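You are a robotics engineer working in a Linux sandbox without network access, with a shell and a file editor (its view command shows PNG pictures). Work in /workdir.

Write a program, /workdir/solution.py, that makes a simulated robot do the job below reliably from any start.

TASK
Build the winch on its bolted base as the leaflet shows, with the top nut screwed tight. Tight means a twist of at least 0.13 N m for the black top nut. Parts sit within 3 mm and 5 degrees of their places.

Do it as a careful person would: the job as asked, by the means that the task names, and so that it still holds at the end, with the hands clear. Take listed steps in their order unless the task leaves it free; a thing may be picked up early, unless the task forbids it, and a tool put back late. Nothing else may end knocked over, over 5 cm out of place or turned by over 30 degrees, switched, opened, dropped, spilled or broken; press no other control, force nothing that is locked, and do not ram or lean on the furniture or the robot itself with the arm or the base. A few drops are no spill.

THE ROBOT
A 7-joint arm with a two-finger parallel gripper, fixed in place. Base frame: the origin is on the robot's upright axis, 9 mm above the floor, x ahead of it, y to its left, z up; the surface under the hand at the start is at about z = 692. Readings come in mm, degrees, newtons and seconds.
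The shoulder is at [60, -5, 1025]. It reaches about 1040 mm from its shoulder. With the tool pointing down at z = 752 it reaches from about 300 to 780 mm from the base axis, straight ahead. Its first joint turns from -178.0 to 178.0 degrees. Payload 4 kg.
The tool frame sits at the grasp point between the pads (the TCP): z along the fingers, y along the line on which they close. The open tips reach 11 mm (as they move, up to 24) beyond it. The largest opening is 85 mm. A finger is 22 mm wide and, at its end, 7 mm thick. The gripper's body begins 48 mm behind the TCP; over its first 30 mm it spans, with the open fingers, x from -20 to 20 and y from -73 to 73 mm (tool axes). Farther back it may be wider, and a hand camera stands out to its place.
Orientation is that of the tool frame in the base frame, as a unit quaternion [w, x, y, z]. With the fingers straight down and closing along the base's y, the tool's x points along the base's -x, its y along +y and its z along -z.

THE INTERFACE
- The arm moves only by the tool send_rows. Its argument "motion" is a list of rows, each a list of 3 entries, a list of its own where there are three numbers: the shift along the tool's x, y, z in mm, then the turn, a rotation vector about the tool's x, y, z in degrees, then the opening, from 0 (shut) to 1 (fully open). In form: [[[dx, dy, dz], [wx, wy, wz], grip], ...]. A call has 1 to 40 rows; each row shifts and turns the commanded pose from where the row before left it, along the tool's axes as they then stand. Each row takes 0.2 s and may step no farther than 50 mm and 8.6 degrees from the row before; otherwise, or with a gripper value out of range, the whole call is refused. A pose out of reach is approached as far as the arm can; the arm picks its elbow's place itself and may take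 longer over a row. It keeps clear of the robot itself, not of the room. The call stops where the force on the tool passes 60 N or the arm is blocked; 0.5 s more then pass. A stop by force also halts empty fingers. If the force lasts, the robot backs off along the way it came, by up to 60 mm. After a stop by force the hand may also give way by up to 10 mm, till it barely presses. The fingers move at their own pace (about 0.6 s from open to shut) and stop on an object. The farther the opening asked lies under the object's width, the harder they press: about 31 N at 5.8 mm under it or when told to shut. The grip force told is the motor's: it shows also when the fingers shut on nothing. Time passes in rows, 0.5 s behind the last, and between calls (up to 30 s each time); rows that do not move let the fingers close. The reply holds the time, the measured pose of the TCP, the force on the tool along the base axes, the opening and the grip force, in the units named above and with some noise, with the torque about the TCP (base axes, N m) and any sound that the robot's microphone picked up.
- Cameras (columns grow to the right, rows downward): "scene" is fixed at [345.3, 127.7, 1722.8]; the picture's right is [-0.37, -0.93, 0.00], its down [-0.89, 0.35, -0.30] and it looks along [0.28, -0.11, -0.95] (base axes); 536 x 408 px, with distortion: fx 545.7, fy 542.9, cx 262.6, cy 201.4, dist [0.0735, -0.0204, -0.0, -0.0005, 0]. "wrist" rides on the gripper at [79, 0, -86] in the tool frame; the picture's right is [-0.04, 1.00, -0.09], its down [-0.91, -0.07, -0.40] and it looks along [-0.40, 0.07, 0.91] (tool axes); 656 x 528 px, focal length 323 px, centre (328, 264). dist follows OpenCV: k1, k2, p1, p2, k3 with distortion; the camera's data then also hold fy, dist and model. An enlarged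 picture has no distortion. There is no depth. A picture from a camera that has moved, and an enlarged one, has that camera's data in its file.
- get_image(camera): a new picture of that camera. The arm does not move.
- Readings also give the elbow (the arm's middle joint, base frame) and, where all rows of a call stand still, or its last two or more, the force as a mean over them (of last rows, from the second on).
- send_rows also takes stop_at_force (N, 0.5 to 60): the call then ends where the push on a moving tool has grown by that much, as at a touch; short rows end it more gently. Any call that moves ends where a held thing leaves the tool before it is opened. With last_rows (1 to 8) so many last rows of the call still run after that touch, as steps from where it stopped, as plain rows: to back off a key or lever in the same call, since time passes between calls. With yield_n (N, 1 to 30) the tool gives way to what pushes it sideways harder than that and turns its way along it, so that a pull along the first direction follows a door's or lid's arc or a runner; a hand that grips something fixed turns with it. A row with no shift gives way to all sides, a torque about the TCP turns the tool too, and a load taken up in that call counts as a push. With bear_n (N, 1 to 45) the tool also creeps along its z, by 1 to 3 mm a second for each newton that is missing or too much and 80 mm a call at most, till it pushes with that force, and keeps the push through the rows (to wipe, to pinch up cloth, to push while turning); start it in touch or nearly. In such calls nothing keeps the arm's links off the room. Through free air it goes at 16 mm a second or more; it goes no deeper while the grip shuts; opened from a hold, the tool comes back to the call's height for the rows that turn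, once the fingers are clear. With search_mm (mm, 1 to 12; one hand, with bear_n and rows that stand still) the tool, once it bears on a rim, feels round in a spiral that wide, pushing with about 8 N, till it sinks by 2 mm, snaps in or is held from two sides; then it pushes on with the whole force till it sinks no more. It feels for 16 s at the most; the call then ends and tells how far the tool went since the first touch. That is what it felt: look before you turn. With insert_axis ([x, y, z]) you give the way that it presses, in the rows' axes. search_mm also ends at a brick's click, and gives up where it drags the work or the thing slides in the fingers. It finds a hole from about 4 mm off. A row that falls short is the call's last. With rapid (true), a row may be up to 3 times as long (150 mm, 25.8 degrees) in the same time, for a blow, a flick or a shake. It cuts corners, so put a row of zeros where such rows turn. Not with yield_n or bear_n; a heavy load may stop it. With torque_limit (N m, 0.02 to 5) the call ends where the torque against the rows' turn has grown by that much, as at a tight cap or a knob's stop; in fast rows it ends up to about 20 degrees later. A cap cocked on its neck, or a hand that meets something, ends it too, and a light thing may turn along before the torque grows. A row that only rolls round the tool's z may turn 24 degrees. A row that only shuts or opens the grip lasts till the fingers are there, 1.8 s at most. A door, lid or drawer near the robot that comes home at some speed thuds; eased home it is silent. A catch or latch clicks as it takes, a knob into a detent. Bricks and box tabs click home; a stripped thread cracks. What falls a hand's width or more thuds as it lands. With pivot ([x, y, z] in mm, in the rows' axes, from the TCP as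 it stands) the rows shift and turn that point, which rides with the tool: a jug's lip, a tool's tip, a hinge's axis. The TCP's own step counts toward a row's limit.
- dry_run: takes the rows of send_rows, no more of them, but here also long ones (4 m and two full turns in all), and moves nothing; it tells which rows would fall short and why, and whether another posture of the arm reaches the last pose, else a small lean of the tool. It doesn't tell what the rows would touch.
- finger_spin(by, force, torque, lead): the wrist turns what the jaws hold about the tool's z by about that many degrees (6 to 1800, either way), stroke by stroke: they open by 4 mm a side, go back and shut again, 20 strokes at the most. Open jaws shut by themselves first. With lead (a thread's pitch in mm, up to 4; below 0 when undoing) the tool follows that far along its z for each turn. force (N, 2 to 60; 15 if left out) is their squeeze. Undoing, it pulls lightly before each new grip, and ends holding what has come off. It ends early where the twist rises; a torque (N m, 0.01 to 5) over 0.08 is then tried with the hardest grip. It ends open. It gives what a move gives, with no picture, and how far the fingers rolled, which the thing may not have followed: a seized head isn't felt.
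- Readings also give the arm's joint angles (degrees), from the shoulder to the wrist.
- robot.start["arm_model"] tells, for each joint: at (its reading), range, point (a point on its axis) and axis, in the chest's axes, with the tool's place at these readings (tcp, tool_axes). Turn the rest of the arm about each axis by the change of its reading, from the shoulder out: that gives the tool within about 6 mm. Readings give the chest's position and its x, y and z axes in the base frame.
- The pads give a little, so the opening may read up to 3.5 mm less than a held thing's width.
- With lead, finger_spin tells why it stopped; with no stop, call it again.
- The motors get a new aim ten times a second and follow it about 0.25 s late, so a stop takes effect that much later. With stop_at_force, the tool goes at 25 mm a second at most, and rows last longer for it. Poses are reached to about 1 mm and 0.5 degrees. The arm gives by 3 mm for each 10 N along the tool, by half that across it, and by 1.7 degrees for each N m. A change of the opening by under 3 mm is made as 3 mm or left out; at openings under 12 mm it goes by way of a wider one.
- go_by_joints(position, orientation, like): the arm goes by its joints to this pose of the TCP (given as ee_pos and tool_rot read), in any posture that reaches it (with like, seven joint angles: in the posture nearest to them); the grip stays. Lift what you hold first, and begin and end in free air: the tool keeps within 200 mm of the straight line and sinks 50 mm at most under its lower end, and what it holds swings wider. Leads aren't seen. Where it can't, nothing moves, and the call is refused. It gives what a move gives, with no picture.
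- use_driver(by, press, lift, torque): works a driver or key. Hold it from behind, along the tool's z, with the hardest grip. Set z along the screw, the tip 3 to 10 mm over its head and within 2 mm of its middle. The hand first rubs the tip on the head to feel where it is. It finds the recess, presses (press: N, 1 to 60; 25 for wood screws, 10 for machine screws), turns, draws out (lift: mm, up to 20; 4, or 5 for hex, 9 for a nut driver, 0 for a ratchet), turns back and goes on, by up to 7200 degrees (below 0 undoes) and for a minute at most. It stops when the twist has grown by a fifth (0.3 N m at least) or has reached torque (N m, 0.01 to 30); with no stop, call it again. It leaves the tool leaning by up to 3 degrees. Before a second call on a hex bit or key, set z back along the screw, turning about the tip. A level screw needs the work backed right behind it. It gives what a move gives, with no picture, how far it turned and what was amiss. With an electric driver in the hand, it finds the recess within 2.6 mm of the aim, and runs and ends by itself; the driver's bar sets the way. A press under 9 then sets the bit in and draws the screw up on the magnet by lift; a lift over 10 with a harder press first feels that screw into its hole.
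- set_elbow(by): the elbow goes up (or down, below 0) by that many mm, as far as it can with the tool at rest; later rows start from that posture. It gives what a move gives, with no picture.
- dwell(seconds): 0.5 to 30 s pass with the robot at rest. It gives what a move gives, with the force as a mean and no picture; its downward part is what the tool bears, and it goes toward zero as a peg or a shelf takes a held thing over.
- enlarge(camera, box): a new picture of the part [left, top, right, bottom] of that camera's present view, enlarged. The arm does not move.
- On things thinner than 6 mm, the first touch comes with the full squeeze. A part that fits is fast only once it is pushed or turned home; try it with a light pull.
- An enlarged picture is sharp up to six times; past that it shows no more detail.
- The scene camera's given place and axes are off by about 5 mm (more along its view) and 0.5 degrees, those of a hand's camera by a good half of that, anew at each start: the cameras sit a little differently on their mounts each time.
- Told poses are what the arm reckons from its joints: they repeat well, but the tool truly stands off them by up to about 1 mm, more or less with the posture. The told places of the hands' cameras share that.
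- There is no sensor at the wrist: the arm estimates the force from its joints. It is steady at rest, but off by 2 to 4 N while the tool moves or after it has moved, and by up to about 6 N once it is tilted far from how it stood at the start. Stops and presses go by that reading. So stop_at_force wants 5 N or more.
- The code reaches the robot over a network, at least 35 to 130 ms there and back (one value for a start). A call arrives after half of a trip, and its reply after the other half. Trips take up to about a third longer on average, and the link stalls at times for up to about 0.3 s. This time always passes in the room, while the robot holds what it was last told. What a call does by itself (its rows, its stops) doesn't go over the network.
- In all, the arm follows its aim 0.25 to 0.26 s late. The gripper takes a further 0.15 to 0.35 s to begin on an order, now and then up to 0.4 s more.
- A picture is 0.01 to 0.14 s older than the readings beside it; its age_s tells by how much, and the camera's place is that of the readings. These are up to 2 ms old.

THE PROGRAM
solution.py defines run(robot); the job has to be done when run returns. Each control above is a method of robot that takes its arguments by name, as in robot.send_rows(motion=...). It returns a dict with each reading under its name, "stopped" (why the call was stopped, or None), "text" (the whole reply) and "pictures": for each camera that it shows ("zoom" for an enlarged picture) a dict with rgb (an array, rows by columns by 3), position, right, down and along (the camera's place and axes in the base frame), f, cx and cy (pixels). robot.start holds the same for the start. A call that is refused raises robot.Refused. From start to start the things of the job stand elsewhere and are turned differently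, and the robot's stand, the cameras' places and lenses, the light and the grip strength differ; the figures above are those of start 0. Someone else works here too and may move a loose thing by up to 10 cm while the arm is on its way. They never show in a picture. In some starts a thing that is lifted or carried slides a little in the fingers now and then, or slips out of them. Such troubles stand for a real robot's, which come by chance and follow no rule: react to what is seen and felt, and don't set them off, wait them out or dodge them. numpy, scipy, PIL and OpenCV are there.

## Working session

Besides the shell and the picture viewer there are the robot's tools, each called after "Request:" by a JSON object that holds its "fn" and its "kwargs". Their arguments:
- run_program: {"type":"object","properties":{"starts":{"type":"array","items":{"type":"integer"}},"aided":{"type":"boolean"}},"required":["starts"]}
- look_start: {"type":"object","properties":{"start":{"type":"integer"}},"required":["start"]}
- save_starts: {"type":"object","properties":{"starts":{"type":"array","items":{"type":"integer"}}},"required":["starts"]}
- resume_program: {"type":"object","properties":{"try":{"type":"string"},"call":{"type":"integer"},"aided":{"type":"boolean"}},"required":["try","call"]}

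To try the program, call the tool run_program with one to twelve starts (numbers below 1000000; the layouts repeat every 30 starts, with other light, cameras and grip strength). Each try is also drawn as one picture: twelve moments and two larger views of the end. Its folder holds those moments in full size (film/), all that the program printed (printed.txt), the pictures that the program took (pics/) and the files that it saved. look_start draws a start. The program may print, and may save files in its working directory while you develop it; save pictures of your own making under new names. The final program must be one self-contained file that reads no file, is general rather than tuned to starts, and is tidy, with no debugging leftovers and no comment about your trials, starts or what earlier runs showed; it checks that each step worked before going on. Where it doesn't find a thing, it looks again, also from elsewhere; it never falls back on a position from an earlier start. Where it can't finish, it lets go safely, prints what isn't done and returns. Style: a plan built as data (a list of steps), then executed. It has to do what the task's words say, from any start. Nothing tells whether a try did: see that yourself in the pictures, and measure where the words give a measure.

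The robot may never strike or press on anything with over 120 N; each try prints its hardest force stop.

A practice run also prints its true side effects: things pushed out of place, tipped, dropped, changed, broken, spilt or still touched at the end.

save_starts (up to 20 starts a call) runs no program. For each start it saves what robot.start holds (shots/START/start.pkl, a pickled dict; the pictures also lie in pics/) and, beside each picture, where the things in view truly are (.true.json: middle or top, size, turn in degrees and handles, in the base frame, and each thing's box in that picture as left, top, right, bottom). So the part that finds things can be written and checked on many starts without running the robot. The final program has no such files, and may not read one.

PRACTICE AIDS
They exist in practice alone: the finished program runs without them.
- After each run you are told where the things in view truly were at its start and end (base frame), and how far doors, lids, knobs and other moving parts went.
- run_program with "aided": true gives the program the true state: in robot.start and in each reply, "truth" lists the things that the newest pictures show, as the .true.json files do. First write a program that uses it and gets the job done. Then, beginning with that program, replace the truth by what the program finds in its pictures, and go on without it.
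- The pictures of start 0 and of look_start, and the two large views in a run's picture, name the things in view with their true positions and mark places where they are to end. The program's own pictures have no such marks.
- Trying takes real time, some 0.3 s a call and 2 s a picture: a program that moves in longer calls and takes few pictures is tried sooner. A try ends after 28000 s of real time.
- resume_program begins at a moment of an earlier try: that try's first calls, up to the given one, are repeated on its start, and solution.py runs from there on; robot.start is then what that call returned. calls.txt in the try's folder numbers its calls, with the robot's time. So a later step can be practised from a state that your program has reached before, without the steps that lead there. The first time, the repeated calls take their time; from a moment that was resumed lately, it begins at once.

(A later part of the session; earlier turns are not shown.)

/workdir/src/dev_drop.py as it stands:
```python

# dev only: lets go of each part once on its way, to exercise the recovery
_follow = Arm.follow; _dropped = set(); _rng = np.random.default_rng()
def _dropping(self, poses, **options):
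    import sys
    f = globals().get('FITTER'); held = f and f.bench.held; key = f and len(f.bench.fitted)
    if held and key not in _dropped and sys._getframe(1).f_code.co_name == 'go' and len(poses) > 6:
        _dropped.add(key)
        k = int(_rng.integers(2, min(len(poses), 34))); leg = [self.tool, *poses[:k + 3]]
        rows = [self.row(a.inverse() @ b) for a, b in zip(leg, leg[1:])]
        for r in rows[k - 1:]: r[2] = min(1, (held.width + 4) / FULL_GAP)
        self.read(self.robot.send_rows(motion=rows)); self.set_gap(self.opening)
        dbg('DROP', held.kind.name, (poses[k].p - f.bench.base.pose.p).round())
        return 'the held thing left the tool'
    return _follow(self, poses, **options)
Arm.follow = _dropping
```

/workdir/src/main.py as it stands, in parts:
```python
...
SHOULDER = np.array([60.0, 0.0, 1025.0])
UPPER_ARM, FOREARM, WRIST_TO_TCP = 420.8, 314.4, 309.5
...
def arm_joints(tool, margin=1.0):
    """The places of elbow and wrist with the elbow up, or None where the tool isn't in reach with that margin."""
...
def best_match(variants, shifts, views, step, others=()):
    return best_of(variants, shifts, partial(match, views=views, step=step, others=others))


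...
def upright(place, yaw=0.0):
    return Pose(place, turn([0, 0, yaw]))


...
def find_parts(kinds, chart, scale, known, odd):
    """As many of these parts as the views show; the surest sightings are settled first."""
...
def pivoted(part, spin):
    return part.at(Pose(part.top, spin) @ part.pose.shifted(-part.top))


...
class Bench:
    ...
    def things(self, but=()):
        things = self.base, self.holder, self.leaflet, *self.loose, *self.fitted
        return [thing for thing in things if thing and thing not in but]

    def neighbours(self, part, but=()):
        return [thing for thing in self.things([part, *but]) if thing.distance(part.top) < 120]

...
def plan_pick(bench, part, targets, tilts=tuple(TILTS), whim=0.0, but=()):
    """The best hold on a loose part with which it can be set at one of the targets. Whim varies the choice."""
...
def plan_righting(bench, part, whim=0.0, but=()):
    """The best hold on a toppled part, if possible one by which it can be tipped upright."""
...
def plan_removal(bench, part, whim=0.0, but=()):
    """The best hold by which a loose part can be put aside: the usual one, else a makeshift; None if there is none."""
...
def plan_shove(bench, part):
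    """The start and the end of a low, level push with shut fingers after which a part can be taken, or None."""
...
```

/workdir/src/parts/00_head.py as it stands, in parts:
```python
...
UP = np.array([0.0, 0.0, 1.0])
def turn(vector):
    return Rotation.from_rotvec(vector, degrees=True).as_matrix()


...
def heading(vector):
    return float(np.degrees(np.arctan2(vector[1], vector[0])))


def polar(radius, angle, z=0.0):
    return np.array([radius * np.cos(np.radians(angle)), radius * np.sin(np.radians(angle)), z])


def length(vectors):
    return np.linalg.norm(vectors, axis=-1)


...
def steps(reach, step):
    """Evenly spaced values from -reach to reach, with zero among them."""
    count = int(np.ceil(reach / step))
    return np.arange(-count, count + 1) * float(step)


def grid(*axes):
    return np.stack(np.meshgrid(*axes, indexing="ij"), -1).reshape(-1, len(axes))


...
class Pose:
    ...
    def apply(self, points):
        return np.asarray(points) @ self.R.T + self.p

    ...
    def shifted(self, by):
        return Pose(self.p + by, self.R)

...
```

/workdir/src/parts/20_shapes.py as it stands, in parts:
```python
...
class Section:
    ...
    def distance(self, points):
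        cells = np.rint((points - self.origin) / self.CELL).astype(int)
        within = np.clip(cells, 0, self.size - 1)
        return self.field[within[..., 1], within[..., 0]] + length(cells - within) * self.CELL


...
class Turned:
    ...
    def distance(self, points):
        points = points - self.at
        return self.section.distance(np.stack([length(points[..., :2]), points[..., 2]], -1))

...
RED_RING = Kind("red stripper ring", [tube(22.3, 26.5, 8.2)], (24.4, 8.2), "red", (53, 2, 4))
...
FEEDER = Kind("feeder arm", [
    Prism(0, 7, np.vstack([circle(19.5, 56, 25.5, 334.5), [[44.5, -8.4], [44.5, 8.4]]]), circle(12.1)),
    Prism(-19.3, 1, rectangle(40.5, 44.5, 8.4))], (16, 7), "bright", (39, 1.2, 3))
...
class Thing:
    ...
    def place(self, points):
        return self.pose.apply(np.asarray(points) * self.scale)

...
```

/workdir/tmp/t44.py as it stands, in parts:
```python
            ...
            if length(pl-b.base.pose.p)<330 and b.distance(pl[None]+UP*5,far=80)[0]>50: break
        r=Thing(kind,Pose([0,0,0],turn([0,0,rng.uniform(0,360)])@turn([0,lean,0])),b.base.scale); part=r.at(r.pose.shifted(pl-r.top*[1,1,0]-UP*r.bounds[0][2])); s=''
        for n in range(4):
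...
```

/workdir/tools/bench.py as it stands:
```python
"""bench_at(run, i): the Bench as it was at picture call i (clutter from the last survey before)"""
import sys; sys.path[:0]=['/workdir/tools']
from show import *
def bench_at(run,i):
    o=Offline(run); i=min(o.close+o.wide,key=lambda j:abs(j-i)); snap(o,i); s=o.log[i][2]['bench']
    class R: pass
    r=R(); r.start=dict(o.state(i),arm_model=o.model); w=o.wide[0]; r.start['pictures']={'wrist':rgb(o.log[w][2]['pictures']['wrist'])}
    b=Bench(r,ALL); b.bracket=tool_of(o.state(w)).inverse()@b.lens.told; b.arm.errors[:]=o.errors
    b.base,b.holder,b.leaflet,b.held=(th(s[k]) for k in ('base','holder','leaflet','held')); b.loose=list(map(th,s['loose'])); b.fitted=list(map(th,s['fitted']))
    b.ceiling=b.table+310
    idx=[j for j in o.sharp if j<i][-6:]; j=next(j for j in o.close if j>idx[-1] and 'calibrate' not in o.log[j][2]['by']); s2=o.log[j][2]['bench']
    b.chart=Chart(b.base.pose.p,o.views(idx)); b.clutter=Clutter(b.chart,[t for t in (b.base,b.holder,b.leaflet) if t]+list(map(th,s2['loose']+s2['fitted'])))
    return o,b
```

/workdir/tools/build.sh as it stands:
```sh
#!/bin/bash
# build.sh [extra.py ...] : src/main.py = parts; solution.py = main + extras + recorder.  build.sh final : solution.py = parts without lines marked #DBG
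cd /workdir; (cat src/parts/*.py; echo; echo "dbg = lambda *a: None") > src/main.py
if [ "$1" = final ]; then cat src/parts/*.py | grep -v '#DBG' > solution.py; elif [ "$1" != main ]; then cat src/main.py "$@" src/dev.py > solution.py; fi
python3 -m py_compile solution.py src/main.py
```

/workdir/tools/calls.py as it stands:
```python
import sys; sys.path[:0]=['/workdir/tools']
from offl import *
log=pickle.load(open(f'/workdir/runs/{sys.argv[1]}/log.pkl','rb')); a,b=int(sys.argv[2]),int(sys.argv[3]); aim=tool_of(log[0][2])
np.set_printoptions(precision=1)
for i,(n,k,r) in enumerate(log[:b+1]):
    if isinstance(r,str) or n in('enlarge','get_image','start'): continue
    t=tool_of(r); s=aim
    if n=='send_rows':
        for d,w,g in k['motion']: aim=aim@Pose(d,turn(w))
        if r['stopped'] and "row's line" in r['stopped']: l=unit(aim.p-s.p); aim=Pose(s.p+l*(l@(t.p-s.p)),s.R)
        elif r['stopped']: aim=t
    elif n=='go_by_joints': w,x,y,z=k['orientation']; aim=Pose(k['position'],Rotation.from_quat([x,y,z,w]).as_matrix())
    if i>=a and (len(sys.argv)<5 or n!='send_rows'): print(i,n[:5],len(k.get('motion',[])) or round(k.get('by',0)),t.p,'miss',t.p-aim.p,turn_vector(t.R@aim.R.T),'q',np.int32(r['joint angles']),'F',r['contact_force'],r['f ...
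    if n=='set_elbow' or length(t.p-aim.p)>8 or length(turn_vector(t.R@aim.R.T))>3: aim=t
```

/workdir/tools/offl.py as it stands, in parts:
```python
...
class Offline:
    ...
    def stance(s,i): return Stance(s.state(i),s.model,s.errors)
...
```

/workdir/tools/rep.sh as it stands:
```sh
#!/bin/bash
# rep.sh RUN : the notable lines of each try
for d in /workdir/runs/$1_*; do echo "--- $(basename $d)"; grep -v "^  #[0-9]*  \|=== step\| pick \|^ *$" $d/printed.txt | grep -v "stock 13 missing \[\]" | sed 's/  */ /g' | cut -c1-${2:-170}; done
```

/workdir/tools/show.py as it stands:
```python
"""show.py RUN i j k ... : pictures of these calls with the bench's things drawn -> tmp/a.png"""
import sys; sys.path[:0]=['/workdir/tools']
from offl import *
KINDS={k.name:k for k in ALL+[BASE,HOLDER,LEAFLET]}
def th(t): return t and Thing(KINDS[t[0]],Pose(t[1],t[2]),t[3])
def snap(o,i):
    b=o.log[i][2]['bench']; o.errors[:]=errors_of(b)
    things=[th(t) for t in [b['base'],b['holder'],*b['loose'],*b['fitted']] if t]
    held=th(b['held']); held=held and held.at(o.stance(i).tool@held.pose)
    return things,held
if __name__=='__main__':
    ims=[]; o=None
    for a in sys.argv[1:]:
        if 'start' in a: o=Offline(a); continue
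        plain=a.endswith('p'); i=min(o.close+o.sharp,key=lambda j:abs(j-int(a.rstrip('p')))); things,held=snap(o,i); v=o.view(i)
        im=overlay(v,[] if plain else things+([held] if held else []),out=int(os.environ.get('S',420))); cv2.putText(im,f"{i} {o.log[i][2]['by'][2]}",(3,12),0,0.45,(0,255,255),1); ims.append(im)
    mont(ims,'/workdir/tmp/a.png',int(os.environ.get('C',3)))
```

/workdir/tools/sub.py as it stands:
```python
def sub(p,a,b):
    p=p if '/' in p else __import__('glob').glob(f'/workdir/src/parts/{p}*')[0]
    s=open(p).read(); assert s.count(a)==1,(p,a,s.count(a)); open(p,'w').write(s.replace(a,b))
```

```bash
cd /workdir && cat > tmp/t57.py <<'E'
import sys; sys.path[:0]=['/workdir/tools']
from bench import *
o,b=bench_at('031_start51',898)
part=find_parts([RED_RING],b.chart,b.base.scale,b.things(),True)[0]; b.loose.insert(0,part)
print(part.pose.p-b.base.pose.p,part.pose.R[:,2],part.pose.lean,[ (t.kind.name,round(t.distance(part.outline).min(),1)) for t in b.neighbours(part)])
t=time.time(); targets=[upright(b.base.place((0,0,80.4)),y) for y in range(0,360,15)]
for name,f in (('pick',lambda:plan_pick(b,part,targets)),('removal',lambda:plan_removal(b,part)),('righting',lambda:plan_righting(b,part)),('shove',lambda:plan_shove(b,part))):
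    h=f(); print(name,h and (h[0] if name!='shove' else h[1].p-h[0].p),'%.0f s'%(time.time()-t),flush=True)
E
sed -i 's/for kind,lean in ((SPINDLE.*/for kind,lean,roll in ((FEEDER,14,90),(FEEDER,14,-90),(GEAR,90,0),(RED_RING,90,0)):/; s/turn(\[0,lean,0\]))/turn([0,lean,0])@turn([roll,0,0]))/; /024_start16/d' tmp/t44.py
export OMP_NUM_THREADS=1 OPENBLAS_NUM_THREADS=1; (timeout 500 python3 tmp/t57.py > tmp/o1.txt 2>&1 & timeout 500 python3 tmp/t44.py > tmp/o2.txt 2>&1; wait); cat tmp/o1.txt tmp/o2.txt
```

```text
[50.26 30.64 22.55] [0.66 0.22 0.72] 44.089583251945534 [('base', np.float64(-5.3)), ('brass gear', np.float64(16.4)), ('brass gear', np.float64(47.2)), ('white thrust washer', np.float64(19.9)), ('roller bearing', np.float64(23.9)), ('blue spacer', np.float64(26.1)), ('roller bearing', np.float64(31.5)), ('winch drum', np.float64(-6.0)), ('black lower jaw', np.float64(31.5))]
pick 3.1019607043260513 0 s
removal 3.65553018843267 0 s
righting None 0 s
shove None 0 s
024_start18 698.4318739369321
feeder arm ['1', '1', '1', '1', '1', '1', '1', '1', '1', '1']
feeder arm ['1', '1', '1', '1', '1', '1', '1', '1', '1', '1']
brass gear ['1', '0', '0', '1', '0', '0', '0', '1', '0', '0']
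red stripper ring ['0', '0', '0', '0', '1', '0', '0', '0', '1', '0']
024_start20 813.660854449643
feeder arm ['1', '1', '1', '1', '1', '1', '1', '1', '1', '1']
feeder arm ['X', '1', '1', '1', '1', '1', '1', '1', '1', '1']
brass gear ['0', '1', '1', '0', '1', '1', '1', '0', '20', '1']
red stripper ring ['1', '0', '1', '0', '1', '0', '1', '0', '1', '0']
```

```bash
cd /workdir && cat > tmp/e5.py <<'E'
import sys; sys.path.insert(0,'/workdir/tools')
from sub import sub
sub('35','''    spun = [pivoted(part, turn(UP * spin)) for spin in steps(25 * (part.kind is FEEDER or part.pose.lean > 50), 5)]
    starts = [part, best_match(spun, grid(steps(10, 1), steps(10, 1), steps(4, 2)), views, 2, others)]
''','''    tips, spins = steps(12 * (part.pose.lean > 22), 6), steps(25 * (part.kind is FEEDER or part.pose.lean > 22), 5)
    turned = [pivoted(part, turn(by)) for by in (*grid(tips, tips, [0]), *grid([0], [0], spins))]
    starts = [part, best_match(turned, grid(steps(10, 1), steps(10, 1), steps(8, 2)), views, 2, others)]
''')
E
python3 tmp/e5.py; grep "=== step 9 \|=== step 3 " runs/031_start51/printed.txt runs/031_start44/printed.txt | grep "attempt 1"; python3 tools/resume.py 031_start51:764:9 031_start44:283:3 030_start49:105:2
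```

```text
runs/031_start51/printed.txt:  #308 === step 3 put on the thrust washer attempt 1
runs/031_start51/printed.txt:  #764 === step 9 put on the stripper ring attempt 1
runs/031_start44/printed.txt:  #283 === step 3 put on the thrust washer attempt 1
031_start51:764:9 1062.5 ['764 1062.5 s send_rows']
031_start44:283:3 466.2 ['283 466.2 s send_rows']
030_start49:105:2 196.5 ['105 196.5 s send_rows']
```

Request:
{"fn": "resume_program", "kwargs": {"try": "030_start49", "call": 105, "aided": true}}

```text
start 49: the program ran to its end; ended at 520 s after 237 calls; force stops 0; side effects: none; picture: runs/032_start49/film.png
truly, at the start (base frame, mm): brass gear middle [536.0, 451.0, 683.0], turned 156.0 degrees; brass gear middle [427.0, 87.0, 683.0], turned -167.0 degrees; white thrust washer middle [501.0, 33.0, 697.0], turned -84.0 degrees; roller bearing middle [428.0, 373.0, 685.0], turned 95.0 degrees; roller bearing middle [326.0, 388.0, 685.0], turned -109.0 degrees; blue spacer middle [648.0, 191.0, 682.0], turned 113.0 degrees; winch drum middle [606.0, 357.0, 705.0], turned -81.0 degrees; black lower jaw middle [443.0, 269.0, 684.0], turned 2.0 degrees; red stripper ring middle [667.0, 107.0, 682.0], turned 39.0 degrees; silver upper jaw middle [673.0, -145.0, 683.0], turned -119.0 degrees; feeder arm middle [474.0, 179.0, 687.0], turned -107.0 degrees; winch spindle middle [612.0, -180.0, 714.0], turned -152.0 degrees; black top nut middle [513.0, 373.0, 684.0], turned -66.0 degrees; wooden parts holder middle [494.0, -40.0, 696.0], turned -96.0 degrees
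truly, at the end (base frame, mm): brass gear middle [557.0, 124.0, 701.0], turned 83.0 degrees; brass gear middle [550.0, 194.0, 701.0], turned -120.0 degrees; white thrust washer middle [501.0, 33.0, 697.0], turned -84.0 degrees; roller bearing middle [428.0, 373.0, 685.0], turned 95.0 degrees; roller bearing middle [326.0, 388.0, 685.0], turned -109.0 degrees; blue spacer middle [648.0, 191.0, 682.0], turned 113.0 degrees; winch drum middle [606.0, 357.0, 705.0], turned -81.0 degrees; black lower jaw middle [443.0, 269.0, 684.0], turned 2.0 degrees; red stripper ring middle [667.0, 107.0, 682.0], turned 39.0 degrees; silver upper jaw middle [673.0, -145.0, 683.0], turned -119.0 degrees; feeder arm middle [474.0, 179.0, 687.0], turned -107.0 degrees; winch spindle middle [612.0, -180.0, 714.0], turned -152.0 degrees; black top nut middle [513.0, 373.0, 684.0], turned -66.0 degrees; wooden parts holder middle [494.0, -40.0, 696.0], turned -96.0 degrees; winch leaflet middle [844.0, 191.0, 797.0], turned -83.0 degrees
                                                                                                                                                                                                                                                                                                                                                                                                                                                                                                                                                                                                                                                                                                                                                                                                                                                                                                                                                                                                                                                                                                                                                                                                                                                                                                                                                                                                                     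                                                                                                                                                                                                                                                                                                                                                                                                                                                                                                                                                                                                                                                                                                                                                                                                                                                                                                                                                                                                                                                                                                                                                       
real 297 s, cpu 119 s
```

Request:
{"fn": "resume_program", "kwargs": {"try": "031_start44", "call": 283, "aided": true}}

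```text
start 44: the program ran to its end; ended at 604 s after 108 calls; force stops 0; side effects: none; picture: runs/033_start44/film.png
truly, at the start (base frame, mm): brass gear middle [699.0, 147.0, 809.0], turned 144.0 degrees; brass gear middle [766.0, -106.0, 809.0], turned 129.0 degrees; white thrust washer middle [529.0, -280.0, 825.0], turned -82.0 degrees; roller bearing middle [417.0, -146.0, 811.0], turned -149.0 degrees; roller bearing middle [559.0, 5.0, 811.0], turned -96.0 degrees; blue spacer middle [833.0, 131.0, 808.0], turned -161.0 degrees; winch drum middle [708.0, 43.0, 834.0], turned -120.0 degrees; black lower jaw middle [673.0, -456.0, 811.0], turned 97.0 degrees; red stripper ring middle [487.0, 219.0, 808.0], turned 14.0 degrees; silver upper jaw middle [655.0, -305.0, 809.0], turned -168.0 degrees; feeder arm middle [736.0, -128.0, 814.0], turned -19.0 degrees; winch spindle middle [484.0, -163.0, 845.0], turned 155.0 degrees; black top nut middle [472.0, 85.0, 810.0], turned -49.0 degrees
truly, at the end (base frame, mm): brass gear middle [624.0, -166.0, 830.0], turned -173.0 degrees; brass gear middle [635.0, -91.0, 830.0], turned -105.0 degrees; white thrust washer middle [629.0, -128.0, 840.0], turned 0.0 degrees; roller bearing middle [417.0, -146.0, 811.0], turned -149.0 degrees; roller bearing middle [559.0, 5.0, 811.0], turned -96.0 degrees; blue spacer middle [833.0, 131.0, 808.0], turned -161.0 degrees; winch drum middle [708.0, 43.0, 834.0], turned -120.0 degrees; black lower jaw middle [673.0, -456.0, 811.0], turned 97.0 degrees; red stripper ring middle [487.0, 219.0, 808.0], turned 14.0 degrees; silver upper jaw middle [655.0, -305.0, 809.0], turned -168.0 degrees; feeder arm middle [736.0, -128.0, 814.0], turned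 -19.0 degrees; winch spindle middle [484.0, -163.0, 845.0], turned 155.0 degrees; black top nut middle [472.0, 85.0, 810.0], turned -49.0 degrees; winch leaflet middle [928.0, -172.0, 948.0], turned -98.0 degrees; wooden parts holder middle [531.0, -361.0, 824.0], turned -89.0 degrees
                                                                                                                                                                                                                                                                                                                                                                                                                                                                                                                                                                                                                                                                                                                                                                                                                                                                                                                                                                                                                                                                                                                                                                                                                                                                                                                                                                                                                                                                                                                                                                                                                                                                                                                                                                                                                                                                                                                                                                                                                                                                                                                                                                                                 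                                                                                                                                                                                                                                                                                                                                                                            
real 130 s, cpu 17 s
```

Request:
{"fn": "resume_program", "kwargs": {"try": "031_start51", "call": 764, "aided": true}}

```text
start 51: the program ran to its end; ended at 1166 s after 97 calls; force stops 0; side effects: wi drum was dropped, not set down; picture: runs/034_start51/film.png
truly, at the start (base frame, mm): brass gear middle [803.0, -60.0, 746.0], turned -56.0 degrees; brass gear middle [713.0, 333.0, 746.0], turned -25.0 degrees; white thrust washer middle [608.0, -120.0, 761.0], turned -118.0 degrees; roller bearing middle [609.0, 269.0, 748.0], turned 117.0 degrees; roller bearing middle [733.0, -125.0, 748.0], turned -146.0 degrees; winch drum middle [780.0, 246.0, 768.0], turned -161.0 degrees; black lower jaw middle [720.0, -239.0, 747.0], turned 20.0 degrees; red stripper ring middle [780.0, 108.0, 744.0], turned -140.0 degrees; silver upper jaw middle [478.0, -106.0, 746.0], turned 67.0 degrees; feeder arm middle [601.0, 12.0, 753.0], turned 174.0 degrees; winch spindle middle [651.0, -185.0, 778.0], turned -84.0 degrees; black top nut middle [519.0, 112.0, 746.0], turned -44.0 degrees; wooden parts holder middle [594.0, -195.0, 760.0], turned -101.0 degrees
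truly, at the end (base frame, mm): winch drum middle [670.0, 34.0, 789.0], turned 174.0 degrees; black lower jaw middle [671.0, 35.0, 823.0], turned 37.0 degrees; red stripper ring middle [671.0, 34.0, 824.0], turned 173.0 degrees; silver upper jaw middle [478.0, -106.0, 746.0], turned 67.0 degrees; feeder arm middle [568.0, -84.0, 750.0], turned 159.0 degrees; winch spindle middle [651.0, -185.0, 778.0], turned -84.0 degrees; black top nut middle [519.0, 112.0, 746.0], turned -44.0 degrees; bottle cap middle [460.0, 276.0, 924.0], turned -9.0 degrees; vinegar bottle middle [460.0, 276.0, 835.0], turned -9.0 degrees; winch leaflet middle [958.0, -8.0, 877.0], turned -91.0 degrees; wooden parts holder middle [594.0, -195.0, 760.0], turned -101.0 degrees
                                                                                                                                                                                                                                                                                                                                                                                                                                                                                                                                                                                                                                                                                                                                                                                                                                                                                                                                                                                                                                                                                                                                                                                                                                                                                                                                                                                                                                                                                                                                                                                                                                                                                                    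                                                                                                                                                                                                                                                                                                                                                                                                                                                                                                                                                                                                                                                                                                                                                                                                                                                                         
real 103 s, cpu 14 s
```

```bash
cd /workdir; cp -r src/parts tmp/src_034; grep -v "=== step\|^ *$\|merits\|before\| held \| lower " runs/032_start49/printed.txt | sed 's/  */ /g' | cut -c1-110 | head -30; grep "pick\|lower" runs/033_start44/printed.txt; sed -i 's/key = f and len(f.bench.fitted)/key = f and len(f.bench.fitted)\n    if key in _dropped and key > 9: key += 0.5/; s/if held and key not in _dropped and/if held and key >= 7 and key not in _dropped and/' src/dev_drop.py && tools/build.sh src/dev_drop.py && sed -n 4,9p src/dev_drop.py
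```

```text
 #41 stock 11 missing ['brass gear']
 #72 stock 12 missing []
 #77 fit brass gear [0.95 0.95] 0 [530.5, 393.2, 692.8] lean 90.2
 #77 park brass gear
 #82 fit brass gear [0.97 0.97] 0 [530.6, 393.3, 692.7] lean 90.0
 #82 shove brass gear [ 0. 28. 0.] level 10
 #120 stock 11 missing ['brass gear']
 #151 stock 12 missing []
 #156 fit brass gear [0.97 0.97] 0 [531.9, 412.6, 692.8] lean 90.0
 #156 park brass gear
 #161 fit brass gear [0.97 0.97] 0 [531.9, 412.8, 693.2] lean 89.9
 #161 pick brass gear cost 2.1 tilt 0 twist 49 spare 14 width 32
 #177 fit brass gear [0.2 0.11 0.2 0.17] 0 [557.0, 123.0, 692.2] lean 0.0
 #210 stock 12 missing []
 #215 fit brass gear [0.96 0.96 0.96 0.96] 0 [579.8, -21.2, 678.0] lean 0.0
 #215 pick brass gear cost 1.0 tilt 12 twist 6 spare 14 width 32
 #226 fit brass gear [0.88 0.88 0.88 0.86] 0 [558.0, 123.5, 717.1] lean 0.0
 #235 fit brass gear [0.89 0.89 0.88 0.88] 0 [557.3, 122.3, 695.9] lean 0.0
 #235 seat [1.2 0.1 1.8] lean 0.0 yaw -6.2
real 297 s, cpu 119 s 
  #85 pick white thrust washer cost 3.5 tilt 35 twist -58 spare 14 width 44
  #100   lower [ 0.2 -0.  -1.3] [-0.1 -0.9  2.4] gap -1.6 
def _dropping(self, poses, **options):
    import sys
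    f = globals().get('FITTER'); held = f and f.bench.held; key = f and len(f.bench.fitted)
    if key in _dropped and key > 9: key += 0.5
    if held and key >= 7 and key not in _dropped and sys._getframe(1).f_code.co_name == 'go' and len(poses) > 6:
        _dropped.add(key)
```

Request:
{"fn": "run_program", "kwargs": {"starts": [32,41,43,52], "aided": true}}

```text
start 32: the program ran to its end; ended at 1265 s after 794 calls; force stops 0; side effects: the hand isn't clear of wi arm; picture: runs/035_start32/film.png
truly, at the start (base frame, mm): brass gear middle [440.0, 399.0, 753.0], turned -67.0 degrees; brass gear middle [469.0, 201.0, 753.0], turned 110.0 degrees; white thrust washer middle [543.0, -50.0, 769.0], turned 110.0 degrees; roller bearing middle [553.0, 245.0, 755.0], turned -17.0 degrees; roller bearing middle [431.0, 322.0, 755.0], turned -9.0 degrees; blue spacer middle [433.0, 254.0, 752.0], turned 158.0 degrees; winch drum middle [669.0, 416.0, 777.0], turned 179.0 degrees; black lower jaw middle [718.0, 269.0, 755.0], turned 156.0 degrees; red stripper ring middle [728.0, 121.0, 752.0], turned 8.0 degrees; silver upper jaw middle [727.0, -14.0, 753.0], turned 178.0 degrees; feeder arm middle [746.0, 147.0, 752.0], turned -103.0 degrees; winch spindle middle [692.0, -53.0, 788.0], turned 99.0 degrees; black top nut middle [338.0, 39.0, 754.0], turned 65.0 degrees
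truly, at the end (base frame, mm): winch drum middle [607.0, 133.0, 798.0], turned 164.0 degrees; black lower jaw middle [607.0, 132.0, 835.0], turned 161.0 degrees; silver upper jaw middle [606.0, 133.0, 847.0], turned -180.0 degrees; feeder arm middle [398.0, 163.0, 761.0], turned 149.0 degrees; winch spindle middle [690.0, -56.0, 788.0], turned 102.0 degrees; black top nut middle [338.0, 39.0, 754.0], turned 65.0 degrees; wooden parts holder middle [582.0, -115.0, 768.0], turned -59.0 degrees
                                                                                                                                                                                                                                                                                                                                                                                                                                                                                                                                                                                                                                                                                                                                                                                                                                                                                                                                                                                                                                                                                                                                                                                                                                                                                                                                                                                                                                                                                                                                                                                                                                                                                                                                                                                                                                                                                                                                                                          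                                                                                                                                                                                                                                                                                                                                                                                                                                                                                                                                                                                                 
real 1842 s, cpu 652 s

start 41: the program ran to its end; ended at 2180 s after 1399 calls; force stops 0; side effects: none; picture: runs/035_start41/film.png
truly, at the start (base frame, mm): brass gear middle [497.0, 277.0, 797.0], turned -166.0 degrees; brass gear middle [303.0, 313.0, 797.0], turned -23.0 degrees; white thrust washer middle [445.0, -76.0, 814.0], turned -85.0 degrees; roller bearing middle [533.0, 342.0, 799.0], turned 145.0 degrees; roller bearing middle [336.0, 175.0, 799.0], turned -2.0 degrees; blue spacer middle [757.0, -43.0, 796.0], turned 144.0 degrees; winch drum middle [692.0, 325.0, 823.0], turned -103.0 degrees; black lower jaw middle [458.0, 453.0, 798.0], turned -63.0 degrees; red stripper ring middle [633.0, -36.0, 795.0], turned -75.0 degrees; silver upper jaw middle [708.0, -161.0, 797.0], turned -156.0 degrees; feeder arm middle [534.0, 188.0, 802.0], turned 81.0 degrees; winch spindle middle [493.0, 51.0, 835.0], turned -28.0 degrees; black top nut middle [423.0, 188.0, 797.0], turned 178.0 degrees
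truly, at the end (base frame, mm): winch drum middle [610.0, 127.0, 847.0], turned -131.0 degrees; black lower jaw middle [611.0, 126.0, 888.0], turned -67.0 degrees; silver upper jaw middle [611.0, 126.0, 903.0], turned -117.0 degrees; feeder arm middle [611.0, 113.0, 903.0], turned -87.0 degrees; winch spindle middle [611.0, 126.0, 902.0], turned 109.0 degrees; black top nut middle [611.0, 126.0, 926.0], turned -140.0 degrees; winch leaflet middle [921.0, 143.0, 929.0], turned -87.0 degrees
                                                                                                                                                                                                                                                                                                                                                                                                                                                                                                                                                                                                                                                                                                                                                                                                                                                                                                                                                                                                                                                                                                                                                                                                                                                                                                                                                                                                                                                                                                                                                                                                                                                                                                                                                                                                                                                                                                                                                                             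                                                                                                                                                                                                                                                                                                                                                                                                                                                                                                                                                                                              
real 2756 s, cpu 801 s

start 43: the program ran to its end; ended at 2103 s after 1312 calls; force stops 0; side effects: none; picture: runs/035_start43/film.png
truly, at the start (base frame, mm): brass gear middle [618.0, 101.0, 709.0], turned -159.0 degrees; brass gear middle [819.0, -50.0, 709.0], turned -77.0 degrees; white thrust washer middle [660.0, -230.0, 724.0], turned 55.0 degrees; roller bearing middle [769.0, -192.0, 711.0], turned -115.0 degrees; roller bearing middle [572.0, 186.0, 711.0], turned 28.0 degrees; blue spacer middle [821.0, 197.0, 708.0], turned 44.0 degrees; winch drum middle [737.0, 106.0, 731.0], turned 177.0 degrees; black lower jaw middle [480.0, -190.0, 710.0], turned 25.0 degrees; red stripper ring middle [562.0, -39.0, 708.0], turned 6.0 degrees; silver upper jaw middle [746.0, -322.0, 709.0], turned -160.0 degrees; feeder arm middle [626.0, -138.0, 713.0], turned 166.0 degrees; winch spindle middle [542.0, -166.0, 741.0], turned 112.0 degrees; black top nut middle [720.0, 268.0, 710.0], turned 38.0 degrees; bottle cap middle [447.0, 152.0, 882.0], turned 59.0 degrees; vinegar bottle middle [447.0, 152.0, 796.0], turned 59.0 degrees
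truly, at the end (base frame, mm): winch drum middle [689.0, -80.0, 751.0], turned 163.0 degrees; black lower jaw middle [690.0, -80.0, 786.0], turned 34.0 degrees; silver upper jaw middle [689.0, -80.0, 798.0], turned 159.0 degrees; feeder arm middle [688.0, -91.0, 798.0], turned -99.0 degrees; winch spindle middle [689.0, -80.0, 797.0], turned 47.0 degrees; black top nut middle [689.0, -80.0, 817.0], turned 21.0 degrees; wooden parts holder middle [624.0, -289.0, 723.0], turned -121.0 degrees; bottle cap middle [447.0, 152.0, 882.0], turned 59.0 degrees; winch leaflet middle [940.0, -158.0, 834.0], turned -97.0 degrees; vinegar bottle middle [447.0, 152.0, 796.0], turned 59.0 degrees
                                                                                                                                                                                                                                                                                                                                                                                                                                                                                                                                                                                                                                                                                                                                                                                                                                                                                                                                                                                                                                                                                                                                                                                                                                                                                                                                                                                                                                                                                                                                                                                                                                                                                                                                                                        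                                                                                                                                                                                                                                                                                                                                                                                                                                                                                                                                                                                                                                                                                                                                                                                                   
real 2803 s, cpu 990 s

start 52: the program ran to its end; ended at 1850 s after 1217 calls; force stops 0; side effects: none; picture: runs/035_start52/film.png
truly, at the start (base frame, mm): brass gear middle [307.0, -10.0, 741.0], turned -34.0 degrees; brass gear middle [467.0, 389.0, 741.0], turned -103.0 degrees; white thrust washer middle [471.0, -49.0, 757.0], turned 80.0 degrees; roller bearing middle [467.0, 259.0, 743.0], turned -167.0 degrees; blue spacer middle [347.0, 179.0, 741.0], turned 92.0 degrees; winch drum middle [641.0, 380.0, 765.0], turned -169.0 degrees; black lower jaw middle [714.0, -173.0, 743.0], turned 151.0 degrees; red stripper ring middle [627.0, -93.0, 740.0], turned -52.0 degrees; silver upper jaw middle [593.0, -187.0, 741.0], turned 21.0 degrees; feeder arm middle [580.0, 33.0, 752.0], turned 176.0 degrees; winch spindle middle [567.0, -260.0, 775.0], turned 110.0 degrees; black top nut middle [278.0, 191.0, 742.0], turned 166.0 degrees; wooden parts holder middle [450.0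, -127.0, 756.0], turned -105.0 degrees
truly, at the end (base frame, mm): winch drum middle [544.0, 114.0, 786.0], turned 176.0 degrees; black lower jaw middle [543.0, 114.0, 821.0], turned 178.0 degrees; silver upper jaw middle [543.0, 114.0, 834.0], turned 10.0 degrees; feeder arm middle [544.0, 101.0, 834.0], turned -86.0 degrees; winch spindle middle [567.0, -260.0, 775.0], turned 110.0 degrees; black top nut middle [270.0, 292.0, 742.0], turned 175.0 degrees; bottle cap middle [323.0, 312.0, 916.0], turned 91.0 degrees; vinegar bottle middle [323.0, 312.0, 829.0], turned 91.0 degrees
                                                                                                                                                                                                                                                                                                                                                                                                                                                                                                                                                                                                                                                                                                                                                                                                                                                                                                                                                                                                                                                                                                                                                                                                                                                                                                                                                                                                                                                                                                                                                                                                                                                                                                                                                                                                                                                                          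                                                                                                                                                                                                                                                                                                                                                                                                                                                                                                                                                                                                                                                                                                 
real 2503 s, cpu 821 s
```

```bash
cd /workdir; tools/rep.sh 035 120 | grep -v "left the tool\|thud\|stock [0-9]* missing \[\]" | awk '{k=$0; sub(/^ #[0-9]*/,"",k); if(k!=p) print; p=k}' | head -150; tail -32 runs/035_start32/printed.txt | sed 's/  */ /g' | cut -c1-150
```

```text
--- 035_start32
 #2 REFUSED go_by_joints it found no way there; nothing moved
 #57 base [605.6 132.7 748. ] [0.962 0.962 1.037] yaw -86.1
 #244 DROP black lower jaw [ -5. -1. 195.]
 #312 park feeder arm
 #327 DROP feeder arm [145. 33. 174.]
 #360 stock 4 missing ['feeder arm']
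 #431 DROP silver upper jaw [ 121. -147. 134.]
 #498 park feeder arm
 #513 DROP feeder arm [-99. 183. 50.]
 #551 stock 2 missing ['feeder arm']
 #587 park feeder arm
 #603 DROP feeder arm [-95. 179. 42.]
 #641 stock 2 missing ['feeder arm']
 #678 park feeder arm
 #699 parked lean 75 low 25.6
 #731 stock 2 missing ['feeder arm']
 #767 park feeder arm
 #790 parked lean 9 low -1.7
 #790 unwind [-22.8, 51.7, -5.8, 142.6, 75.2, -52.9, 19.7] there is no clear way
 #790 unwound [-22.8, 51.7, -5.8, 142.6, 75.2, -52.9, 19.7]
put on the feeder arm: the hand didn't arrive: there is no clear way
 #791 unwind [-22.8, 51.7, -5.8, 142.6, 75.2, -52.9, 19.7] there is no clear way
 #791 unwound [-22.8, 51.7, -5.8, 142.6, 75.2, -52.9, 19.7]
put on the feeder arm: the hand didn't arrive: there is no clear way
 #792 unwind [-22.8, 51.7, -5.8, 142.6, 75.2, -52.9, 19.7] there is no clear way
 #792 unwound [-22.8, 51.7, -5.8, 142.6, 75.2, -52.9, 19.7]
put on the feeder arm: the hand didn't arrive: there is no clear way
 #793 unwind [-22.8, 51.7, -5.8, 142.6, 75.2, -52.9, 19.7] there is no clear way
 #793 unwound [-22.8, 51.7, -5.8, 142.6, 75.2, -52.9, 19.7]
put on the feeder arm: the hand didn't arrive: there is no clear way
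Not done: put on the feeder arm; start the top nut; screw the top nut tight; put in the spindle; take the hand clear
real 1842 s, cpu 652 s 
--- 035_start41
 #56 base [611.1 126.6 789.1] [1.113 1.113 1.171] yaw -87.1
 #61 park feeder arm
 #83 parked lean 18 low -0.3
 #270 ['out of reach, approached as far as the arm can: row 6 (row 6: joint 1 at its end (1 is at the shoulder); short b
 #270 unwind [175.5, -59.3, 94.2, 103.1, 76.9, 71.1, -63.5] the arm fell short
 #273 unwound [30.9, 30.0, -20.4, 100.4, 23.4, 35.6, -28.9]
 #389 DROP black lower jaw [-90. 246. 99.]
 #466 DROP red stripper ring [ 15. -69. 162.]
 #543 DROP silver upper jaw [ 0. 0. 176.]
 #620 DROP feeder arm [-126. 223. 128.]
 #658 stock 2 missing ['feeder arm']
 #694 park feeder arm
 #710 DROP feeder arm [-53. 223. 143.]
 #748 stock 2 missing ['feeder arm']
 #784 park feeder arm
 #806 parked lean 75 low 18.4
 #876 DROP black top nut [ 1. 0. 189.]
 #976 DROP winch spindle [-83. -57. 182.]
 #1014 stock 0 missing ['winch spindle']
 #1050 park winch spindle
 #1055 shove winch spindle [ 0. 28. 0.] level 2
 #1091 stock 0 missing ['winch spindle']
 #1127 park winch spindle
 #1132 shove winch spindle [24. 14. 0.] level 16
 #1169 stock 0 missing ['winch spindle']
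 #1215 DROP winch spindle [-18. -24. 275.]
 #1253 stock 0 missing ['winch spindle']
 #1289 park winch spindle
 #1309 parked lean 75 low 0.2
 #1341 stock 0 missing ['winch spindle']
The winch is built and its top nut is tight.
real 2756 s, cpu 801 s 
--- 035_start43
 #55 base [689.5 -79.9 703.6] [0.88 0.88 0.977] yaw -98.5
 #245 DROP black lower jaw [-117. -77. 153.]
 #284 stock 5 missing ['winch spindle']
 #320 park feeder arm
 #341 parked lean 18 low -0.8
 #382 DROP red stripper ring [-128. 40. 68.]
 #459 DROP silver upper jaw [ 30. -84. 147.]
 #502 moved ['winch spindle']
 #536 DROP feeder arm [-47. 139. 96.]
 #589 DROP feeder arm [-19. 78. 137.]
 #627 stock 2 missing ['feeder arm']
 #663 park feeder arm
 #685 parked lean 178 low -0.1
 #718 stock 2 missing ['feeder arm']
 #754 park feeder arm
 #769 unwind [33.1, 84.2, 59.2, 55.7, 160.2, -98.7, -124.1] None
 #771 REFUSED go_by_joints it found no way there; nothing moved
 #772 unwound [33.0, 84.7, 60.0, 55.4, 159.4, -99.1, -123.7]
 #779 parked lean 76 low 24.9
 #782 unwind [38.5, 37.6, 79.1, 90.7, 133.1, -70.0, -141.6] None
 #785 unwound [-18.7, 21.6, -15.7, 89.1, 7.5, 53.9, -5.8]
 #815 stock 2 missing ['feeder arm']
 #852 park feeder arm
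 #873 parked lean 1 low -1.7
 #903 park black top nut
 #918 DROP black top nut [-98. 109. 45.]
 #971 DROP black top nut [-50. 117. 73.]
 #1095 DROP winch spindle [ -7. 5. 243.]
 #1133 stock 0 missing ['winch spindle']
 #1170 park winch spindle
 #1186 DROP winch spindle [-128. -35. 105.]
 #1226 stock 0 missing ['winch spindle']
 #1263 park winch spindle
 #1285 parked lean 0 low 0.4
The winch is built and its top nut is tight.
real 2803 s, cpu 990 s 
--- 035_start52
 #33 stock 12 missing ['black top nut']
 #60 base [543. 114.3 736.1] [1.033 1.033 1.021] yaw -86.2
 #60 stock 12 missing ['black top nut']
put a gear on the right pin: the brass gear has moved
 #243 unwind [14.5, 25.9, 26.2, 117.0, 139.7, -28.1, -124.8] None
 #246 unwound [-17.9, 26.0, -17.3, 116.4, 6.5, 21.2, 10.7]
 #268 unwind [-2.3, 32.5, -49.4, 114.0, -124.2, -39.3, 111.3] None
 #271 unwound [24.2, 23.6, -10.8, 115.0, 23.7, 26.3, -40.2]
 #423 DROP black lower jaw [ 126. -164. 107.]
 #500 DROP red stripper ring [ 28. -46. 162.]
 #577 DROP silver upper jaw [ 51. -173. 118.]
 #654 DROP feeder arm [ 0. -1. 189.]
 #693 stock 2 missing ['feeder arm']
 #729 park feeder arm
 #734 shove feeder arm [ 0. -28. 0.] level 2
 #770 stock 2 missing ['feeder arm']
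 #806 park feeder arm
 #822 DROP feeder arm [ 89. 152. 48.]
 #860 stock 2 missing ['feeder arm']
 #896 park feeder arm
 #918 parked lean 76 low 18.7
 #991 DROP black top nut [-264. 77. 236.]
 #1034 park black top nut
start the top nut: the black top nut can't be got at
 #1078 park black top nut
start the top nut: the black top nut can't be got at
 #1122 park black top nut
start the top nut: the black top nut can't be got at
 #1166 park black top nut
start the top nut: the black top nut can't be got at
 #1210 park black top nut
start the top nut: the black top nut can't be got at
Not done: start the top nut; screw the top nut tight; put in the spindle; take the hand clear
real 2503 s, cpu 821 s 
 #731 stock 2 missing ['feeder arm']
 #762 merits [('eder arm', 0.6, 90)] false []
 #762 stock 3 missing []
 #767 fit feeder arm [0.71 0.72] 1 [400.1, 190.2, 766.4] lean 89.3
 #767 park feeder arm
 #772 fit feeder arm [0.67 0.67] 0 [400.1, 190.4, 769.9] lean 89.0
 #772 pick feeder arm cost 1.1 tilt -25 twist -9 spare 14 width 62
 #777 before [2.85 1.91 0. ] support 0.38
 #783 fit feeder arm [0.76 0.7 0.75 0.63] 0 [415.7, 166.5, 783.6] lean 8.8
 #783 held [ 2.9 -1.1 -4.1] [0.2 0.7 4.9]
 #785 fit feeder arm [0.72 0.71 0.73 0.72] 0 [413.7, 162.1, 785.8] lean 8.9
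 #785 held [ 0.2 -0.4 -0.5] [0.1 0.3 2.1]
 #788 lower [-0.5 0.1 -1.7] [-0.3 -1.8 -0.4] gap 0.9 
 #790 parked lean 9 low -1.7
 #790 unwind [-22.8, 51.7, -5.8, 142.6, 75.2, -52.9, 19.7] there is no clear way
 #790 unwound [-22.8, 51.7, -5.8, 142.6, 75.2, -52.9, 19.7]
put on the feeder arm: the hand didn't arrive: there is no clear way
 #791 === step 11 put on the feeder arm attempt 3
 #791 unwind [-22.8, 51.7, -5.8, 142.6, 75.2, -52.9, 19.7] there is no clear way
 #791 unwound [-22.8, 51.7, -5.8, 142.6, 75.2, -52.9, 19.7]
put on the feeder arm: the hand didn't arrive: there is no clear way
 #792 === step 11 put on the feeder arm attempt 4
 #792 unwind [-22.8, 51.7, -5.8, 142.6, 75.2, -52.9, 19.7] there is no clear way
 #792 unwound [-22.8, 51.7, -5.8, 142.6, 75.2, -52.9, 19.7]
put on the feeder arm: the hand didn't arrive: there is no clear way
 #793 === step 11 put on the feeder arm attempt 5
 #793 unwind [-22.8, 51.7, -5.8, 142.6, 75.2, -52.9, 19.7] there is no clear way
 #793 unwound [-22.8, 51.7, -5.8, 142.6, 75.2, -52.9, 19.7]
put on the feeder arm: the hand didn't arrive: there is no clear way
Not done: put on the feeder arm; start the top nut; screw the top nut tight; put in the spindle; take the hand clear
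 
real 1842 s, cpu 652 s 
```

```bash
cd /workdir && export OMP_NUM_THREADS=1 OPENBLAS_NUM_THREADS=1; python3 tools/calls.py 035_start32 786 791; cat > tmp/t58.py <<'E'
import sys; sys.path[:0]=['/workdir/tools']
from bench import *
o,b=bench_at('035_start32',785); t=o.stance(790).tool
for z in range(-24,300,40):
    p=t.shifted(UP*z); w=p.apply([0,0,-WRIST_TO_TCP]); print(z,'span %.0f hor %.0f'%(length(w-SHOULDER),length(w[:2]-SHOULDER[:2])),bool(arm_joints(p)),bool(arm_joints(p,0)))
o,b=bench_at('035_start52',1034); part=b.loose[0]; print(part.kind.name,part.pose.p, b.table)
c=np.array([323,312,b.table]); 
for z in (5,20,50,100,150,180,200):
    print(z,[int(next(r for r in range(0,150) if b.clutter.distance((c+polar(r,a,z))[None])[0]>1)) for a in range(0,360,30)])
print('nut dir',heading(part.pose.p-c),length((part.pose.p-c)[:2]))
E
timeout 300 python3 tmp/t58.py; python3 tools/show.py 035_start52 1031p 1033p 1020p
```

```text
786 send_ 3 [397.9 156.3 796.2] miss [-0.3 -0.4 -0.6] [ 0.  -0.1  0. ] q [-22  53  -5 142  74 -53  21] F [-0.8, -2.1, 0.2] 62.4  
787 send_ 3 [398.1 156.4 793.8] miss [-0.1 -0.1 -0.3] [ 0.  -0.   0.1] q [-22  54  -5 142  73 -53  21] F [-1.2, -1.5, -0.2] 62.4  
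788 send_ 6 [397.4 156.2 781.8] miss [-0.6  0.1 -0.5] [0.  0.1 0.1] q [-22  56  -4 141  72 -54  24] F [-0.3, -1.8, -0.4] 62.4  
789 send_ 1 [397.4 156.1 781.9] miss [-0.6 -0.  -0.4] [0.  0.1 0.1] q [-22  56  -4 141  72 -54  24] F [-0.4, -1.9, 0.0] 75.9  
790 send_ 6 [396.9 155.9 805.8] miss [-0.6 -0.4 -0.5] [0.1 0.  0.3] q [-22  51  -5 142  75 -52  19] F [-1.2, -1.6, -0.9] 75.9  
791 send_ 1 [396.9 156.  805.6] miss [-0.6 -0.3 -0.7] [ 0.1 -0.   0.1] q [-22  51  -5 142  75 -52  19] F [-1.1, -1.5, -0.6] 82.0  
-24 span 260 hor 251 False True
16 span 253 hor 251 False True
56 span 252 hor 251 False False
96 span 257 hor 251 False True
136 span 268 hor 251 True True
176 span 285 hor 251 True True
216 span 306 hor 251 True True
256 span 330 hor 251 True True
296 span 357 hor 251 True True
winch spindle [ 566.76 -260.27  736.16] 736.1206135329294
5 [37, 43, 54, 48, 49, 54, 38, 34, 38, 42, 40, 41]
20 [37, 43, 54, 48, 49, 54, 38, 34, 38, 42, 40, 41]
50 [37, 43, 54, 48, 49, 54, 38, 34, 38, 42, 40, 41]
100 [37, 41, 47, 48, 49, 53, 38, 34, 38, 42, 40, 41]
150 [37, 36, 39, 42, 41, 34, 38, 34, 38, 42, 40, 41]
180 [37, 34, 28, 33, 35, 33, 29, 33, 35, 42, 40, 41]
200 [37, 26, 21, 24, 26, 23, 20, 23, 35, 42, 40, 41]
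nut dir -66.92855281880263 622.0220609344178
```

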